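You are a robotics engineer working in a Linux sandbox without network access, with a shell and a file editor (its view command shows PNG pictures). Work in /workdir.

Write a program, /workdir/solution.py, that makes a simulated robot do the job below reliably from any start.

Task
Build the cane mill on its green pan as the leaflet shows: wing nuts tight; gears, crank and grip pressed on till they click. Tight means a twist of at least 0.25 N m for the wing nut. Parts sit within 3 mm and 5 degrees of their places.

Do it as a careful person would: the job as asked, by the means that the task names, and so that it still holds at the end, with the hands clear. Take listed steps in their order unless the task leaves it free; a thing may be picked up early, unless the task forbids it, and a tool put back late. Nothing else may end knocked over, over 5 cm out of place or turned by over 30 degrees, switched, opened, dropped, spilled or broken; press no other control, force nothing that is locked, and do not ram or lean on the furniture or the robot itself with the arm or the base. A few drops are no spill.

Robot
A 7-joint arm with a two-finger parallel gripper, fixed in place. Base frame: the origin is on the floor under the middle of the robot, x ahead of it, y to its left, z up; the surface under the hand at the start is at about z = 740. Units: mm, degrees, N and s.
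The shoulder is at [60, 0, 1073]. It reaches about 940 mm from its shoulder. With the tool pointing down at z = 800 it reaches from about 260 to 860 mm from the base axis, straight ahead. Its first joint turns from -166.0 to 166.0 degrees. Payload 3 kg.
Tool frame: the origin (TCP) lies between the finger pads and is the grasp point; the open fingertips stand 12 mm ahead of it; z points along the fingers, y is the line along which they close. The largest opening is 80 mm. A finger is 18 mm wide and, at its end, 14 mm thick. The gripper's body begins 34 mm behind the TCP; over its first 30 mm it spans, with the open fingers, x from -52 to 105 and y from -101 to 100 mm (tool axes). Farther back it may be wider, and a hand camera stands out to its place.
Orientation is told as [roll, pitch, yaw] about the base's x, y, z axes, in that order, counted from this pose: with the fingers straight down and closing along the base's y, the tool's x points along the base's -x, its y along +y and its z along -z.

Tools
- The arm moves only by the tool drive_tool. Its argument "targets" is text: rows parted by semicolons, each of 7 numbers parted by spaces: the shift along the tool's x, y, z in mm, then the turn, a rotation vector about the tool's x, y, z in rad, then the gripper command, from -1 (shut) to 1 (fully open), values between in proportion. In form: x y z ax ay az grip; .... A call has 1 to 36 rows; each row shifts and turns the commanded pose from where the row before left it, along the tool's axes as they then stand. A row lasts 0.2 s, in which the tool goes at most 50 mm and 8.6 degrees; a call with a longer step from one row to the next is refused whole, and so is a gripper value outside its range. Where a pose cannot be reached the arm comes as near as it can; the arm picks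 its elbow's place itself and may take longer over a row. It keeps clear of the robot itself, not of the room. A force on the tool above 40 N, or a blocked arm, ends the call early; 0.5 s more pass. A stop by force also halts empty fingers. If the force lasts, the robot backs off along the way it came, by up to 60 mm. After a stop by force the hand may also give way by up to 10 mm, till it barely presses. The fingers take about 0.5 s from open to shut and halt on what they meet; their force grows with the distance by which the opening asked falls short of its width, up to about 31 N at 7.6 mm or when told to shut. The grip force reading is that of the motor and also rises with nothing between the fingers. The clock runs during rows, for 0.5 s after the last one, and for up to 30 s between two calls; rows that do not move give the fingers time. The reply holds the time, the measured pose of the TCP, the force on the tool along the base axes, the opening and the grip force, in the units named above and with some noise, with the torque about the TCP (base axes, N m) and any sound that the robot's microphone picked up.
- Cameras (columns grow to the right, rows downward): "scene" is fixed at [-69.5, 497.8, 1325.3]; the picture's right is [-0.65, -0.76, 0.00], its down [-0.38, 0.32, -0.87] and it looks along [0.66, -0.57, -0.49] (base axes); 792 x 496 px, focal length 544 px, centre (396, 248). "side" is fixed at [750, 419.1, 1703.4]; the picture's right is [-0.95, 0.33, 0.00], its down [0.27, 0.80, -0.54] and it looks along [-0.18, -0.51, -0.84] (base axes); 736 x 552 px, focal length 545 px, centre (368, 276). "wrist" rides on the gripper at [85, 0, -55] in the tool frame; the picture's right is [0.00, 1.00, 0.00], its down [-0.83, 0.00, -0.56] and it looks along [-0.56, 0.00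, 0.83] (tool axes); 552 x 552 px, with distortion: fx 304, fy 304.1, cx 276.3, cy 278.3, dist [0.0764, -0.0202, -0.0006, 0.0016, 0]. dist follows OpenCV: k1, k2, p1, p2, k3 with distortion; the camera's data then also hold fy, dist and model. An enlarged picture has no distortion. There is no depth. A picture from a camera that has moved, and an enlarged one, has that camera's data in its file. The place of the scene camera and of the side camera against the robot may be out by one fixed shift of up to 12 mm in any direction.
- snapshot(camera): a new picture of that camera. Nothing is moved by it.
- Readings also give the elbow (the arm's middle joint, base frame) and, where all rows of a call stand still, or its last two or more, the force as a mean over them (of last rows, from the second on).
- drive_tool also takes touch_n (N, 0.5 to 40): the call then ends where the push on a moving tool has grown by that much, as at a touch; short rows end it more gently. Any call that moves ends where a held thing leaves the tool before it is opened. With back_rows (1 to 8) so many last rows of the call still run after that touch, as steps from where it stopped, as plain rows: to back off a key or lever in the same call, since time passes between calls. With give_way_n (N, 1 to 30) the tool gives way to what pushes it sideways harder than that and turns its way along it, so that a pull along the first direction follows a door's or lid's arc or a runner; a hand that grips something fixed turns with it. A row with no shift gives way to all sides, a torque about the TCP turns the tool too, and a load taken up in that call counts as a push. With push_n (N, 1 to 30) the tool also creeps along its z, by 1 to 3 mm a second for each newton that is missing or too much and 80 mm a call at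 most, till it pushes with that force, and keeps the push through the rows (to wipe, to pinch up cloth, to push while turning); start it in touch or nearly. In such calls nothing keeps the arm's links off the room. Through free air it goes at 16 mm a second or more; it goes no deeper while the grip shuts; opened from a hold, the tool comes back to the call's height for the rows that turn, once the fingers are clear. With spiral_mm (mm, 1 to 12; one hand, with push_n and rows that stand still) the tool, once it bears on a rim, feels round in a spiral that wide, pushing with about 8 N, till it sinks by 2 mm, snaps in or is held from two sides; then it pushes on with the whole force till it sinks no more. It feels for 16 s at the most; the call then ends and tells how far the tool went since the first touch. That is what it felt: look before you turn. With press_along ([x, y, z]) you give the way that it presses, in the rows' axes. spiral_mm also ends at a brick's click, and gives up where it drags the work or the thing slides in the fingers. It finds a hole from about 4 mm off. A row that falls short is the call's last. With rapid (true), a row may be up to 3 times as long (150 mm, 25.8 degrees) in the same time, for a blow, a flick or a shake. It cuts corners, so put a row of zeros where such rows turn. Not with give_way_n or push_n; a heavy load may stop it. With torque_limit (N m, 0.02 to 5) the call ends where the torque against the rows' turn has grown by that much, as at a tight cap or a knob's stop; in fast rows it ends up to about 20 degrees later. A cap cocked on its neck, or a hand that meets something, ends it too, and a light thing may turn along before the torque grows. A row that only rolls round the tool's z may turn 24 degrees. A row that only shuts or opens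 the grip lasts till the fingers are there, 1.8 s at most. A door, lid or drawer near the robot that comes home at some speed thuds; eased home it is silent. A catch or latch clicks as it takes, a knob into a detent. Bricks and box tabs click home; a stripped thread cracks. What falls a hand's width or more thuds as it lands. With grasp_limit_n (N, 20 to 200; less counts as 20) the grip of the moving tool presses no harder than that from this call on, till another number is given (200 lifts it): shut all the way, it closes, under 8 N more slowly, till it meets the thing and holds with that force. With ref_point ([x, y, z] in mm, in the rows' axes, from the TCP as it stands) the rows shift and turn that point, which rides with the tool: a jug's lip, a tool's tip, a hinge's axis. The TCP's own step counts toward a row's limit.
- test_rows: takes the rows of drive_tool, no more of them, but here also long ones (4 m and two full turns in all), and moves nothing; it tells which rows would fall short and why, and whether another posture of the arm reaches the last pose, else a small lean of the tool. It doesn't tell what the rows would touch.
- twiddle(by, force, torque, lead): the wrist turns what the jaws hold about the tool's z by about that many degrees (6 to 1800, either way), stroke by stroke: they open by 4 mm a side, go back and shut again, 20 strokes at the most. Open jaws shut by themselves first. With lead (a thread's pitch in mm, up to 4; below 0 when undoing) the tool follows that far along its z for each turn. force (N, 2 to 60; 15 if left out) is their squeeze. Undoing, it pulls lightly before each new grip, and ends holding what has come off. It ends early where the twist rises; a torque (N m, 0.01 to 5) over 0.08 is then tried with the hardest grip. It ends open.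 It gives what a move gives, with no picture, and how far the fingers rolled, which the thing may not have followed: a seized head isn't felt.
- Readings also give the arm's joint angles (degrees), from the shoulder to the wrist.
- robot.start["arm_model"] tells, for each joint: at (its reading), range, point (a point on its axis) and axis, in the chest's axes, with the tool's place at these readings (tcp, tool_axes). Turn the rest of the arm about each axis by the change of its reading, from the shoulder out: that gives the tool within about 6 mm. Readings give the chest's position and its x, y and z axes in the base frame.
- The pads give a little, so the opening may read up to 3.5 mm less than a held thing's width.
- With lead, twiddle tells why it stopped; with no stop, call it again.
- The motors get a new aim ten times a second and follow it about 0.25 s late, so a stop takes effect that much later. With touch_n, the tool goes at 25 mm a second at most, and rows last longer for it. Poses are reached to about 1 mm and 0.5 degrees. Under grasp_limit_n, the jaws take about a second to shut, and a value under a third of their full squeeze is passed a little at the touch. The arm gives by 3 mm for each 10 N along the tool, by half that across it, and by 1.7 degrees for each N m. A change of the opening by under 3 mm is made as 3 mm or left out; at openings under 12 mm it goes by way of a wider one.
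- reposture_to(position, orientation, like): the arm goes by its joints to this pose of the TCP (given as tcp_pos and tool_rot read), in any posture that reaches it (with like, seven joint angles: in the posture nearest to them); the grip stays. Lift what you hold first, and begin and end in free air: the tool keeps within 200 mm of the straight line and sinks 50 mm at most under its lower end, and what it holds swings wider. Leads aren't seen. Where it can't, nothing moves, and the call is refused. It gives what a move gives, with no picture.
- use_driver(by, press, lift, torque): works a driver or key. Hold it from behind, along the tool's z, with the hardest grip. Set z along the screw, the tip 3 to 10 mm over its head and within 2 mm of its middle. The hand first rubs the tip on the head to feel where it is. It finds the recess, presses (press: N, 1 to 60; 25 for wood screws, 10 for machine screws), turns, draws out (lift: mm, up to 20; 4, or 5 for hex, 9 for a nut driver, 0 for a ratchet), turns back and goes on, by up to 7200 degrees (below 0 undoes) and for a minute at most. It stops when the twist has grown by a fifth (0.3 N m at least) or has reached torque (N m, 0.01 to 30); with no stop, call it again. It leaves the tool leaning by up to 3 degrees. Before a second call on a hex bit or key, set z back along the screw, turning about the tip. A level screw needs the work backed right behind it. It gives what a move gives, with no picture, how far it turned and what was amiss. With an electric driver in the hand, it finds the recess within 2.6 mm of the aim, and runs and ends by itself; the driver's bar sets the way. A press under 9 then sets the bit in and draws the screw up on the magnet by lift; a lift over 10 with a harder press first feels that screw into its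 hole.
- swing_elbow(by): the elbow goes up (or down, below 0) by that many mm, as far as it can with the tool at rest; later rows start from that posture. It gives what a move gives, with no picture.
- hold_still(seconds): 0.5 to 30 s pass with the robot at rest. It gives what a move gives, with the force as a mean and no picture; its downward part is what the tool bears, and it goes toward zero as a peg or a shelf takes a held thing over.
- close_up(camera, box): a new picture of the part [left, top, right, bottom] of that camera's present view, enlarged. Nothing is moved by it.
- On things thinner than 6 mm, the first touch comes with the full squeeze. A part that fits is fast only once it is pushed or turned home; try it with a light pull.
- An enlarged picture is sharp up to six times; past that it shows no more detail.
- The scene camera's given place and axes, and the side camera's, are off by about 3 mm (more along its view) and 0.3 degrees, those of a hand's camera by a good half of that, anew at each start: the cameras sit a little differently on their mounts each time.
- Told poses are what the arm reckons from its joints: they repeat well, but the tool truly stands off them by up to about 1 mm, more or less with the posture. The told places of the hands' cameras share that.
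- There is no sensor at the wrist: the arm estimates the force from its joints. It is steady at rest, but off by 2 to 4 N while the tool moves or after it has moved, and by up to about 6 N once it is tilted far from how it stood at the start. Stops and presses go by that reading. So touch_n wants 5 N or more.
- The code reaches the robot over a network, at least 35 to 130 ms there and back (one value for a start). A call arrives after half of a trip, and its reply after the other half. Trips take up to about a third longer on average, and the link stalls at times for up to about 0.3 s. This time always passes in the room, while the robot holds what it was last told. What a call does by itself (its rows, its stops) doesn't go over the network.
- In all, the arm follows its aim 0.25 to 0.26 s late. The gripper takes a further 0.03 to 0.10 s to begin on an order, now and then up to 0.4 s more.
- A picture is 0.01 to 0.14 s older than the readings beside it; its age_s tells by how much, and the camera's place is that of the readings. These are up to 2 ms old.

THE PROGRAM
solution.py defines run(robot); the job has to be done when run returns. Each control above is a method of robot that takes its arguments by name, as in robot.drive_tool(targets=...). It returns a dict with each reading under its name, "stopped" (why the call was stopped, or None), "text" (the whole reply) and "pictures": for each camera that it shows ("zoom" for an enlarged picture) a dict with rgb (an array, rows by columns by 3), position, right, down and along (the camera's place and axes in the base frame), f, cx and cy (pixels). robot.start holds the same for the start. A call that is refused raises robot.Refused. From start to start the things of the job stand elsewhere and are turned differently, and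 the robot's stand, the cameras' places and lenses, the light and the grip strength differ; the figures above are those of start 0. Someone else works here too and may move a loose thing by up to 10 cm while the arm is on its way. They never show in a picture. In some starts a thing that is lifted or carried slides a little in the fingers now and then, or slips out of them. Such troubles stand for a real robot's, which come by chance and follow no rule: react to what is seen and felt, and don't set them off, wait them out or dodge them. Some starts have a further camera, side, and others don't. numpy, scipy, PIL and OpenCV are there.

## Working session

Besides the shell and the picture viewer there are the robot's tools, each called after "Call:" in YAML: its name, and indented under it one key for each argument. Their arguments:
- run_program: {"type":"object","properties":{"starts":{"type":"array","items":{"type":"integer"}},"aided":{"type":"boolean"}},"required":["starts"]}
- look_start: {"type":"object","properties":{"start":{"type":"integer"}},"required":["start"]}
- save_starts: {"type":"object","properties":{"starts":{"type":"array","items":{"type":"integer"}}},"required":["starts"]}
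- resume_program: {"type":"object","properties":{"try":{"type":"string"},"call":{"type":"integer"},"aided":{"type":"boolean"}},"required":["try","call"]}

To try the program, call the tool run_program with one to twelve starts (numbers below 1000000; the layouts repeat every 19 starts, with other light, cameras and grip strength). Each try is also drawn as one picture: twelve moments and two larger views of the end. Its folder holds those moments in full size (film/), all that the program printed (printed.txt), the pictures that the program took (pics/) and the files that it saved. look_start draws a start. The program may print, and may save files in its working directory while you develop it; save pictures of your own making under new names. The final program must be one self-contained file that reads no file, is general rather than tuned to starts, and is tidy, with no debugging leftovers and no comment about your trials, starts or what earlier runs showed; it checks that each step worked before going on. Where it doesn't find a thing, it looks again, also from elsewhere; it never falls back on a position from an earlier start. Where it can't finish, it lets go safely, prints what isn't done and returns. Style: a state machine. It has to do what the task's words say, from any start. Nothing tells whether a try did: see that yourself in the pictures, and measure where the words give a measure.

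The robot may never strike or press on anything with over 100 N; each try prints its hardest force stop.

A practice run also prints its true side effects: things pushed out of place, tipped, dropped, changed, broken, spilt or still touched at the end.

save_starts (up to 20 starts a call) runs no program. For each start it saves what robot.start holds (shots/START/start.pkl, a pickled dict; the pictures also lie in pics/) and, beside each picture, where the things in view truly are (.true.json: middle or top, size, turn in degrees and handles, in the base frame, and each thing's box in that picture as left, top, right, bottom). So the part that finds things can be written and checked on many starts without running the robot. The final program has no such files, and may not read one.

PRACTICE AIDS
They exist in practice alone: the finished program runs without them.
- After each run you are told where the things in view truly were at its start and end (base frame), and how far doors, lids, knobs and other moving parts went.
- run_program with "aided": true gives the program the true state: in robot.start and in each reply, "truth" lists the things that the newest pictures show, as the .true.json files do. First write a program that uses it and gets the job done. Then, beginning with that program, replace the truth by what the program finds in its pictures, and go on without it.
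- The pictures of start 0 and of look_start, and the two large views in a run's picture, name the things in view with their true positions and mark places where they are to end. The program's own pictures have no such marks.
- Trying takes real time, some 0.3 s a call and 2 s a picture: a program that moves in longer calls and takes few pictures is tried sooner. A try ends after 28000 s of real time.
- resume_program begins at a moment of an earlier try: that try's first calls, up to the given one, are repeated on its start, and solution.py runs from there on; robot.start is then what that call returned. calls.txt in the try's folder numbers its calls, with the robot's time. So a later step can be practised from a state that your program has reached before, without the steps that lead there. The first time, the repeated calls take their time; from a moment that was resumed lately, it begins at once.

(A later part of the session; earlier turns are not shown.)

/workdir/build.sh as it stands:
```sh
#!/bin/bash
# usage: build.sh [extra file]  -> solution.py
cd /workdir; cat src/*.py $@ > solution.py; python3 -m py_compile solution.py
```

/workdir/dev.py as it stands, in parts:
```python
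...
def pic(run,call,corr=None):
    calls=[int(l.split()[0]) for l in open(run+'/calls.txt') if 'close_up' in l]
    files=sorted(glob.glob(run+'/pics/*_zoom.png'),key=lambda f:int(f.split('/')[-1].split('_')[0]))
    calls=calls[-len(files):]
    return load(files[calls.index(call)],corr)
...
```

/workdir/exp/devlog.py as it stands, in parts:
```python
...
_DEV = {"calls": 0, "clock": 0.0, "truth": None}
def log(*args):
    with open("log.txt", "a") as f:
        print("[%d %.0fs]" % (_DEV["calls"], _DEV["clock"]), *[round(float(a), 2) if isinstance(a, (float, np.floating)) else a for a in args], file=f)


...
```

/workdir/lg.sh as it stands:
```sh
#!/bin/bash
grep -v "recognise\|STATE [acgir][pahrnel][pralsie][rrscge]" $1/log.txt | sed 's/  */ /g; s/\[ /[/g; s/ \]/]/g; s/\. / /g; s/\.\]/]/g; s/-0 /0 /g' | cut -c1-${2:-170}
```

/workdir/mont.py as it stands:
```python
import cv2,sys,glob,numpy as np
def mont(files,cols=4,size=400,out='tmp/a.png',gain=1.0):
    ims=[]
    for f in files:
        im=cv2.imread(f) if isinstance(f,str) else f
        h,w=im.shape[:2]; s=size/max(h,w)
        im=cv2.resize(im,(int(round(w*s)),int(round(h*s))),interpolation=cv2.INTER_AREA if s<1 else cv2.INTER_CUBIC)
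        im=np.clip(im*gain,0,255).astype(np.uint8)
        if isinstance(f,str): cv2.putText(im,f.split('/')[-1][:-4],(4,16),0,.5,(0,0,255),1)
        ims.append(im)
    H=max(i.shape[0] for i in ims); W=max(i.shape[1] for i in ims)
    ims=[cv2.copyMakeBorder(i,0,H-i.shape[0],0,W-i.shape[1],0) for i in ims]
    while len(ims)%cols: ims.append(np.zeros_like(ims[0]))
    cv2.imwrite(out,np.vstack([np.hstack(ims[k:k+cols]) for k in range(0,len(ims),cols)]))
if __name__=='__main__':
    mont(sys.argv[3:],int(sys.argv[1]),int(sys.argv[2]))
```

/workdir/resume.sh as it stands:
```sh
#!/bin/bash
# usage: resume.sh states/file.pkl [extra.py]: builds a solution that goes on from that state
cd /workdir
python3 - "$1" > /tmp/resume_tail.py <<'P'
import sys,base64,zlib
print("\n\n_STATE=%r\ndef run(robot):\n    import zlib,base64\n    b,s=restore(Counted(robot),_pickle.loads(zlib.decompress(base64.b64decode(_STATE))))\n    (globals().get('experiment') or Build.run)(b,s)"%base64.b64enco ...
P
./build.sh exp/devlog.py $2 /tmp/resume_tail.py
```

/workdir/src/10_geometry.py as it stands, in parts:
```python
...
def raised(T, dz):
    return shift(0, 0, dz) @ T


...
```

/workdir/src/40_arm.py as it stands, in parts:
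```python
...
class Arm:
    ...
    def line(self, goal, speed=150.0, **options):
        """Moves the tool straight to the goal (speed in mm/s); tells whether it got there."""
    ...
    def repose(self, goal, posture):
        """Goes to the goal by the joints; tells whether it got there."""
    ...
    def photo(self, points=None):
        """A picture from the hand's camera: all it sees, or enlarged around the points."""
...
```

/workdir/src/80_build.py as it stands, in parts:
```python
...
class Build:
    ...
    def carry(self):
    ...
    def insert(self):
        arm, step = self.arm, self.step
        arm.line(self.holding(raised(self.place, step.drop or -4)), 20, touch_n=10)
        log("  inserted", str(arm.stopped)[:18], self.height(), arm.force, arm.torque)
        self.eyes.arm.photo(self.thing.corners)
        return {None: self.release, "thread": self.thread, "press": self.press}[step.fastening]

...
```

```bash
cd /workdir && ./lg.sh runs/017_start0 200 | awk '!/stroke/ || NR%4==0'
```

```text
[225 0s] STATE thread wing nut
[240 287s] stroke 179.4 False 0.86 [-0.1 -0.7 5.8] 75.18 [1.5 2.4 14.6]
[264 324s] stroke 180.2 False 0.86 [-0.1 -0.7 2.6] 74.37 [1.4 2.8 15]
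[288 361s] stroke 180.1 False 0.85 [0.1 -0.7 -0.5] 74.26 [1.2 2.9 15.8]
[302 378s] check 0.85 [0.1 -0.3 -0.6 -0.2 -0.3 0.1]
[302 378s] STATE choose wing nut
[302 378s] move 1.1 True grasp at [0 0 13.5] w 20 tilts [0 0]
[306 383s] refresh 0.82 [-1.3 -0.7 -0.1]
[308 386s] at grasp True None [-0.5 -0.3 0.1] [-0.5 -0.6 0.9]
[309 387s] width 19.0 20 31.3 [-0.4 -0.3 1.2]
[311 388s] lifted 19.0 0.82 [-0.4 -0.8 0.8 0 0.1 0.5] [-1.3 -0.4 -1.6]
[313 392s] carried True 19.0 [-2.2 0.6 0]
[314 392s] held 0.86 [-0.2 0.7 -0.3 0 0.1 0.2]
[314 392s] mill 0.8 [-0.1 0.7 0 -0.1]
[316 394s] hover [-1.1 -1.6 2.1] [-0.1 0 0.3]
[317 396s] inserted stopped in row 8: 8.21 [-1.1 -1.5 3.1] [0.3 -0.1 0.1]
[318 396s] STATE thread wing nut
[321 402s] stroke 220.2 False 0.87 [-0.4 0 7.3] -132.71 [1.7 1.1 14.2]
[345 438s] stroke 180.0 False 0.88 [-0.5 -0.4 4] -130.81 [2.7 2.5 14.7]
[369 476s] stroke 179.7 False 0.89 [-0.4 -0.2 1] -129.76 [2.3 2.1 15.5]
[393 509s] stroke 179.6 True 0.85 [0 -0.3 -0.6] 51.75 [0.4 0.7 14.5]
[395 510s] check 0.84 [0.1 -0.2 -0.1 -0.1 0.6 0]
[395 510s] STATE choose brass gear
[395 510s] move 0.78 True grasp at [0 0 28] w 26 tilts [0 0]
[399 515s] refresh 0.84 [-1.2 0.7 -0.1]
[401 518s] at grasp True None [0 -0.1 0.3] [-0.8 -0.9 0.9]
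[402 519s] width 25.2 26 30.7 [-0.3 -1.2 0.2]
[404 520s] lifted 25.2 0.87 [0 -1.1 -0.8 0 0 0.3] [-2.1 -0.9 -3.8]
[406 526s] carried True 25.2 [-2.2 -1.5 -2]
[407 526s] held 0.87 [-0.1 1.6 0 0 0 0.1]
[407 526s] mill 0.0 [0 0 0 0]
[409 528s] hover [-0.7 -2.2 -0.2] [-0.4 0.2 -0.3]
[410 532s] inserted stopped in row 15: 2.81 [-2 -1.6 1.9] [0.3 -0.1 0.1]
[411 532s] STATE press brass gear
[412 534s] pressed 15 None 2.6 [-2.7 -0.4 14.2] [] ['elbow', "joints allow a turn about the tool's z of", 'chest position', 'chest axes', 'truth', 'pictures']
[413 537s] pressed 22 None 1.01 [-2.9 -1.3 19.3] [] ['elbow', "joints allow a turn about the tool's z of", 'chest position', 'chest axes', 'truth', 'pictures']
[414 539s] pressed 30 None -1.2 [-3.6 -0.1 27.6] [] ["joints allow a turn about the tool's z of", 'chest position', 'chest axes', 'heard', 'truth', 'pictures']
[416 541s] eased -1.39 [-2.5 -0.5 18.4]
[419 544s] check 0.92 [-0.9 0.5 0.9 0.5 0.4 -3.4]
[419 544s] STATE choose steel gear
[419 544s] move 0.0 True grasp at [0 0 23] w 26 tilts [0 0]
[424 554s] refresh 0.81 [-1.3 1.6 -0.1]
[426 558s] at grasp True None [-0.2 0.4 -0.1] [-1.9 -0.7 1.9]
[427 558s] width 24.0 26 31.3 [-0.9 -0.7 1.6]
[429 560s] lifted 24.0 0.85 [-0.3 0 0.2 0.1 0 -5.3] [-1.3 -1.7 -4.1]
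[432 566s] carried True 23.8 [-1.8 -2.1 -1.7]
[433 566s] held 0.36 [-1.3 -0.4 -0.9 0 -0.3 -0.9]
[433 566s] mill 0.7 [-0.4 -0.3 0 -0]
[435 568s] hover [-0.8 -2 0.3] [0 0.3 0.4]
[436 570s] inserted stopped in row 9: 8.6 [-0.8 -1.3 2] [0.1 -0.1 0.1]
[437 570s] STATE press steel gear
[438 573s] pressed 15 None 8.4 [-3 -1.9 14] [] ['elbow', "joints allow a turn about the tool's z of", 'chest position', 'chest axes', 'truth', 'pictures']
[439 575s] pressed 22 None 7.21 [-2.7 -3 20] [] ["joints allow a turn about the tool's z of", 'chest position', 'chest axes', 'heard', 'truth', 'pictures']
[440 577s] pressed 30 None 2.91 [-5.5 -3.1 27.4] [] ['elbow', "joints allow a turn about the tool's z of", 'chest position', 'chest axes', 'truth', 'pictures']
[442 579s] eased 2.91 [-2.7 -3.2 15.3]
[445 583s] check 0.85 [0.4 0.2 0.7 0.2 -0.1 0.5]
[445 583s] STATE choose steel gear
[445 583s] move 0.77 True grasp at [-0.1 0.8 25.4] w 26 tilts [15 15]
[450 593s] refresh 0.86 [0.2 -0.3 -0.1]
[452 596s] at grasp True None [-0.3 -0.1 -0.3] [-1.3 -0.3 0.4]
[453 598s] width 24.0 26 30.5 [-0.3 -0.7 -0.1]
[455 599s] lifted 24.0 0.82 [0 0.5 -0.1 -0.3 -0.1 5] [-1.5 -0.2 -2.1]
[456 601s] carried False 0.0 [-1 -0.4 0.4]
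[457 601s] held 0.15 [0 0 0 0 0 0]
[457 601s] mill 0.65 [-0.8 0.4 0.3 0]
[460 612s] hover [-1.1 -0.6 0.6] [0 0.2 -0.3]
[461 614s] inserted stopped in row 7: 13.59 [-1.5 0.9 2.7] [-0.1 0 0.1]
[462 614s] STATE press steel gear
[463 616s] pressed 15 None 13.38 [-2.9 0.9 15.5] [] ['elbow', "joints allow a turn about the tool's z of", 'chest position', 'chest axes', 'truth', 'pictures']
[464 618s] pressed 22 None 13.28 [-4.2 2.2 21.9] [] ['elbow', "joints allow a turn about the tool's z of", 'chest position', 'chest axes', 'truth', 'pictures']
[465 620s] pressed 30 None 13.28 [-6.1 3.5 29.9] [] ['elbow', "joints allow a turn about the tool's z of", 'chest position', 'chest axes', 'truth', 'pictures']
[467 622s] eased 12.98 [-1.5 1.2 19.7]
[470 625s] check 0.16 [0 -0.9 -0.3 0 0.1 0.9]
[470 625s] STATE choose crank
[470 625s] move 10.41 False grasp at [0 3 22.4] w 30 tilts [8.1 8.1]
[474 630s] refresh 0.73 [-2.2 -0.3 -0.1]
[476 633s] at grasp True None [-0.2 -0.6 -0] [-0.2 1.6 1.5]
[477 634s] width 29.5 30 30.5 [-0.6 0.8 1.5]
[479 636s] lifted 29.5 0.66 [0.9 -1.3 0.7 -0.2 1 1.4] [-2 -1.2 -2.9]
[482 642s] carried True 29.5 [-1 1.1 -0.6]
[482 642s] STATE set_down crank
[485 644s] set down 0.68 stopped in row 4: the force on the tool changed by as much as was asked; the commanded pose now lies on the row's line, as far along as the tool got -0.71 [-1.3 0 -1.1]
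[487 646s] STATE choose crank
[487 646s] move 7.05 True grasp at [0 2.1 27.1] w 30 tilts [45.1 45]
[490 649s] refresh 0.66 [-0.4 -0.1 0]
[492 653s] at grasp False stopped in row 7: the force on the tool changed by as much as was asked; the commanded pose now lies on the row's line, as far along as the tool got [-0.1 0.1 -0.2] [0.4 -0.1
[493 654s] width 29.8 30 30.6 [-0.2 0.4 2.4]
[495 655s] lifted 29.8 0.84 [0.3 -0.6 0.1 -0.2 -0.2 0.9] [-1.4 -0.4 -3.1]
[497 663s] carried True 29.8 [-1.8 1.3 -1.8]
[498 663s] held 0.74 [-1.5 1 0 0 0 -0.2]
[498 663s] mill 0.0 [0 0 0 0]
[500 665s] hover [-2.4 0.6 0.7] [0.4 0.3 0.4]
[501 668s] inserted stopped in row 8: 3.19 [-0.4 0.6 2.2] [-0.2 0 0.1]
[502 668s] STATE press crank
[503 670s] pressed 15 None 3.15 [-1.7 -0.1 14.1] [] ['elbow', "joints allow a turn about the tool's z of", 'chest position', 'chest axes', 'truth', 'pictures']
[504 672s] pressed 22 None 2.97 [-1.1 0.4 20] [] ['elbow', "joints allow a turn about the tool's z of", 'chest position', 'chest axes', 'truth', 'pictures']
[505 674s] pressed 30 None 1.88 [-4.3 0.1 27.8] [] ["joints allow a turn about the tool's z of", 'chest position', 'chest axes', 'heard', 'truth', 'pictures']
[507 676s] eased 1.98 [-2 -0.4 14.6]
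[510 679s] check 0.72 [0.5 0.2 1.5 0.3 0.4 -0.7]
[510 679s] STATE choose grip
[510 679s] move 5.89 True grasp at [-2.4 0 15.8] w 26 tilts [35.5 52.5]
[515 687s] refresh 0.91 [-0.6 -2.3 -0.2]
[517 690s] at grasp True None [-0.6 -0.2 0] [-0.2 0.6 1.5]
[518 691s] width 25.2 26 31.1 [-0.2 0.6 1.4]
[520 692s] lifted 25.2 0.92 [-0.3 0 -0.2 0 0.3 0.4] [-0.1 0.5 -1.5]
[523 698s] carried True 25.2 [-0.7 -0.5 0.7]
[524 698s] held 0.91 [-0.5 0.1 -1.1 0 -0.2 0]
[524 698s] mill 0.66 [0.1 0.8 -0.1 -0]
[526 700s] hover [-0.3 0.2 1.5] [0.7 0.3 0.2]
[527 702s] inserted stopped in row 10: 2.5 [-0.5 0 4.7] [-0.1 0 0.2]
[528 702s] STATE press grip
[529 704s] pressed 15 None 2.1 [-0.6 2.7 14.3] [] ['elbow', "joints allow a turn about the tool's z of", 'chest position', 'chest axes', 'truth', 'pictures']
[530 707s] pressed 22 None 0.9 [-0.8 2.9 20.7] [] ["joints allow a turn about the tool's z of", 'chest position', 'chest axes', 'heard', 'truth', 'pictures']
[531 709s] pressed 30 None -0.0 [-2.2 3.5 29.3] [] ['elbow', "joints allow a turn about the tool's z of", 'chest position', 'chest axes', 'truth', 'pictures']
[533 711s] eased -0.01 [0.4 1.3 15.8]
[536 714s] check 0.91 [1 -1.5 1.8 0.1 -0.6 0.1]
[536 714s] STATE choose 
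```

```bash
cd /workdir && grep -h -i "heard" runs/017_start0/replies.txt | cut -c1-200; grep -A16 "== 456 " runs/017_start0/replies.txt | grep -v "chest\|elbow\|joint" | cut -c1-300; grep -A3 "== 45[34] \|== 43[012] " runs/017_start0/replies.txt | grep "==\|tcp\|clock" | cut -c1-120 | paste - - -; cat > /tmp/v.py <<'E'
import sys; sys.path.insert(0,'/workdir')
from dev import *
run=glob.glob('runs/%03d_*%s'%(int(sys.argv[1].split(':')[0]),(sys.argv[1].split(':')+[''])[1]))[0]
size=int(sys.argv[2]); calls=[int(c) for c in sys.argv[3:]]
ims=[]
for c in calls:
    im=pic(run,c).rgb[:,:,::-1].copy(); cv2.putText(im,str(c),(5,30),0,1,(0,0,255),2); ims.append(im)
mont(ims,min(len(ims),1900//size),size)
E
python3 /tmp/v.py 17 380 429 433 437 445 536
```

```text
heard: snap
heard: snap
heard: thud
heard: snap
heard: snap
== 456 reposture_to {'position': [557.2, -640.4, 1020.3205063440319], 'orientation': [0.0, 14.999999999999996, 126.20000000000002], 'like': [-53.093452601342115, 44.94549371813127, 1.592759111679661, 63.13796214554637, -1.8729654017212976, 56.94584397792063, -177.48704815086361]} 1 
 clock: 600.9
tcp_pos: [557.7, -641.4, 1020.2]
tool_rot: [0.0, 15.7, 126.2]
contact_force: [-1.0, -0.4, 0.4]
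ft_torque: [0.32, -0.03, 0.11]
grip_width: 0.0
grip_force: 22.8
heard: thud
stopped: the held thing left the tool; the commanded pose is now the measured one
== 457 close_up {'camera': 'wrist', 'box': [0, 104, 448, 552]} 1 
 1.28 times; it has an f, cx and cy of its own
== 458 drive_tool {} 36 
== 430 reposture_to {'position': [410.7, -489.8, 1018.7163980971776], 'orientation': [-0.10000000000001923, 0.0999999999	 clock: 561.4	tcp_pos: [410.4, -490.1, 1018.3]
== 431 reposture_to {'position': [631.1993403912358, -44.54837676358265, 1018.7163980971776], 'orientation': [0.13962153	 clock: 564.2	tcp_pos: [631.1, -44.7, 1018.7]
== 432 reposture_to {'position': [631.1993403912358, -44.54837676358265, 968.7163980971776], 'orientation': [0.139621530	 clock: 565.9	tcp_pos: [630.8, -44.8, 968.0]
== 453 drive_tool {} 1 	 clock: 597.7	tcp_pos: [557.0, -640.1, 765.1]
== 454 drive_tool {} 3 	 clock: 598.9	tcp_pos: [557.2, -640.4, 799.5]
```

View /workdir/tmp/a.png

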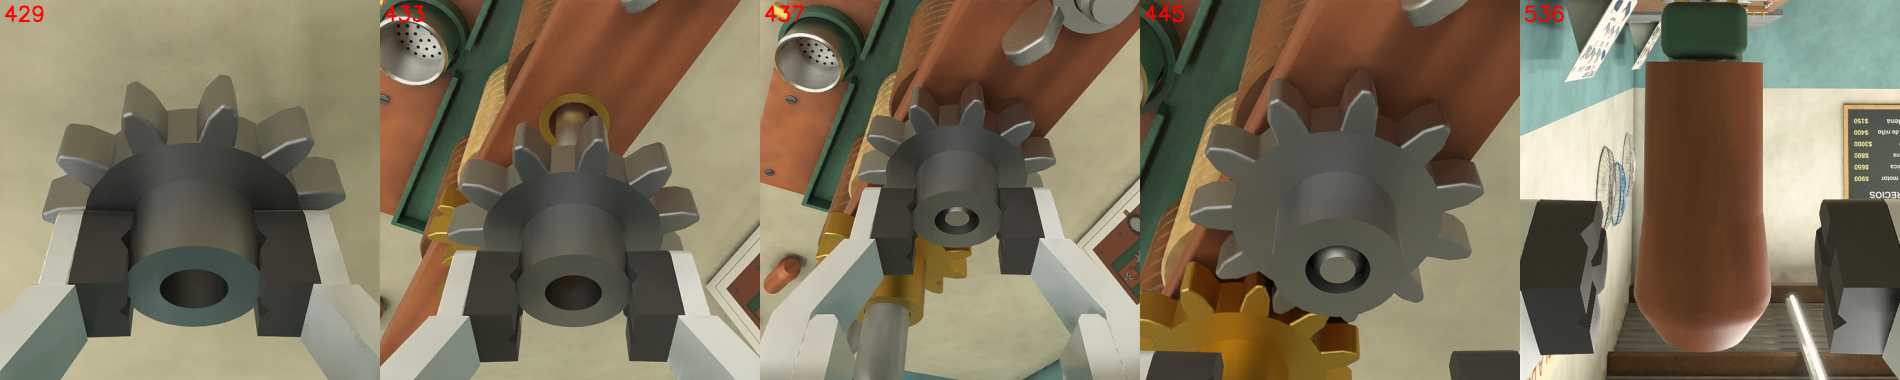

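```bash
cd /workdir && ls runs/017_start0/states | sed -n '12,30p' | tr '\n' ' '; cat > exp/x1.py <<'E'


def experiment(b, s):
    arm = b.arm
    def rep(tag):
        arm.photo(b.thing.corners if b.scene.held is None else carry(arm.tool @ b.scene.in_hand, b.thing.shape.corners))
        t = min([t for t in _DEV["truth"] if "steel" in t["name"]], key=lambda t: np.linalg.norm(t["centre"] - arm.tool[:3, 3]), default=None)
        log(tag, str(arm.stopped)[:30], arm.tool[:3, 3], "w", arm.opening, arm.reply["grip_force"], arm.reply.get("heard"), t and (t["centre"] - arm.tool[:3, 3], t["tilt"]))
    rep("start")
    home, q = arm.tool, arm.posture
    for k in range(8):
        arm.line(raised(arm.aim, 28), 60); rep("slow")
        if arm.opening < 10: return
    top, q2 = arm.tool, arm.posture
    for k in range(4):
        arm.repose(home, q); rep("down")
        if arm.opening < 10: return
        arm.repose(top, q2); rep("up")
        if arm.opening < 10: return
E
./resume.sh runs/017_start0/states/0455_carry.pkl exp/x1.py
```

```text
0395_choose.pkl 0399_grasp.pkl 0404_carry.pkl 0406_align.pkl 0409_insert.pkl 0411_press.pkl 0416_release.pkl 0418_check.pkl 0419_approach.pkl 0419_choose.pkl 0424_grasp.pkl 0429_carry.pkl 0432_align.pkl 0435_insert.pkl 0437_press.pkl 0442_release.pkl 0444_check.pkl 0445_approach.pkl 0445_choose.pkl 
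```

Call:
resume_program:
  try: "runs/017_start0"
  call: 455
  aided: true

```text
start 0: the program ran to its end; ended at 618 s after 33 calls; force stops 0; side effects: trapiche gear right is still touched; picture: runs/018_start0/film.png
truly, at the start (base frame, mm): side roller middle [791.0, 204.0, 810.0], turned -142.0 degrees; side roller middle [760.0, -29.0, 810.0], turned -33.0 degrees; drive roller middle [717.0, 63.0, 822.0], turned 119.0 degrees; spacer sleeve middle [606.0, 293.0, 796.0], turned -78.0 degrees; spacer sleeve middle [622.0, 215.0, 796.0], turned -78.0 degrees; mill bridge middle [701.0, -474.0, 750.0], turned -97.0 degrees; juice strainer middle [443.0, 120.0, 756.0], turned -113.0 degrees; wing nut middle [404.0, 269.0, 751.0], turned -48.0 degrees; wing nut middle [464.0, -109.0, 751.0], turned -134.0 degrees; brass gear middle [420.0, -386.0, 754.0], turned -168.0 degrees; steel gear middle [412.0, -490.0, 752.0], turned 95.0 degrees; steel gear middle [558.0, -641.0, 752.0], turned -70.0 degrees; mill crank middle [480.0, -239.0, 752.0], turned 108.0 degrees; crank grip middle [596.0, -458.0, 754.0], turned -101.0 degrees; peg board middle [614.0, 254.0, 754.0], turned -78.0 degrees
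truly, at the end (base frame, mm): side roller middle [632.0, -156.0, 852.0], turned -22.0 degrees; side roller middle [632.0, -44.0, 852.0], turned -47.0 degrees; drive roller middle [632.0, -100.0, 865.0], turned 57.0 degrees; spacer sleeve middle [632.0, 25.0, 828.0], turned -169.0 degrees; spacer sleeve middle [632.0, -225.0, 828.0], turned -151.0 degrees; mill bridge middle [632.0, -100.0, 886.0], turned 90.0 degrees; juice strainer middle [560.0, -100.0, 786.0], turned -152.0 degrees; wing nut middle [632.0, 25.0, 907.0], turned 59.0 degrees; wing nut middle [632.0, -225.0, 907.0], turned -128.0 degrees; brass gear middle [633.0, -99.0, 911.0], turned 38.0 degrees; steel gear middle [632.0, -43.0, 910.0], turned 139.0 degrees; steel gear middle [558.0, -641.0, 1004.0], turned -76.0 degrees; mill crank middle [480.0, -239.0, 752.0], turned 108.0 degrees; crank grip middle [596.0, -458.0, 754.0], turned -101.0 degrees
```

```bash
cd /workdir && ./lg.sh runs/018_start0 200; sed -n '1,3p;225,228p' runs/017_start0/calls.txt
```

```text
[456 0s] start None [557.2 -640.4 799.5] w 24.0 31.1 None (array([0.8, -0.6, -11.5]), 0)
[458 598s] slow None [556.9 -640.5 828] w 24.7 31.1 None (array([1.1, -0.5, -13]), 0)
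[460 600s] slow None [557.1 -640.6 856.2] w 24.7 30.7 None (array([0.9, -0.4, -13.2]), 0)
[462 601s] slow None [556.9 -640.3 884.8] w 24.7 30.8 None (array([1.1, -0.7, -13.8]), 0)
[464 602s] slow None [557 -640.4 911.8] w 24.7 31.1 None (array([1 , -0.6, -12.8]), 0)
[466 603s] slow None [556.9 -640.3 940.1] w 24.7 31.6 None (array([1.1, -0.7, -13.1]), 0)
[468 605s] slow None [556.4 -639.8 967.4] w 24.7 31.3 None (array([0.6, -1.2, -12.4]), 0)
[470 606s] slow None [556.7 -639.9 996.5] w 24.7 30.7 None (array([1.3, -1.1, -13.5]), 0)
[472 607s] slow None [557 -640.3 1023.9] w 24.7 31.5 None (array([1 , -0.7, -12.9]), 0)
[474 608s] down None [556.8 -640.6 799] w 24.0 31.1 None (array([1.2, -0.4, -13]), 1)
[476 610s] up None [556.8 -639.9 1024.1] w 24.0 30.6 None (array([1.2, -1.1, -13.1]), 1)
[478 611s] down None [557.1 -640.6 800.2] w 24.0 30.5 None (array([0.9, -0.4, -13.2]), 1)
[480 613s] up None [556.7 -640.8 1023.4] w 23.8 31.4 None (array([1.3, -0.2, -19.4]), 1)
[482 614s] down None [557 -640.8 800.1] w 23.8 31.4 None (array([1 , -1.2, -19.1]), 1)
[484 615s] up None [557.5 -639.7 1023.8] w 23.8 31.4 None (array([0.5, -0.3, -18.8]), 1)
[486 617s] down None [557 -641.2 800] w 23.8 31.2 None (array([1 , -0.8, -19]), 1)
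[488 618s] up None [557 -640.1 1023.4] w 23.8 31.1 None (array([1 , -0.9, -19.4]), 1)
1 1.6 s reposture_to
2 1.7 s close_up
3 1.8 s close_up
225 262.9 s close_up
226 266.9 s drive_tool
227 268.6 s drive_tool
228 268.7 s close_up
```

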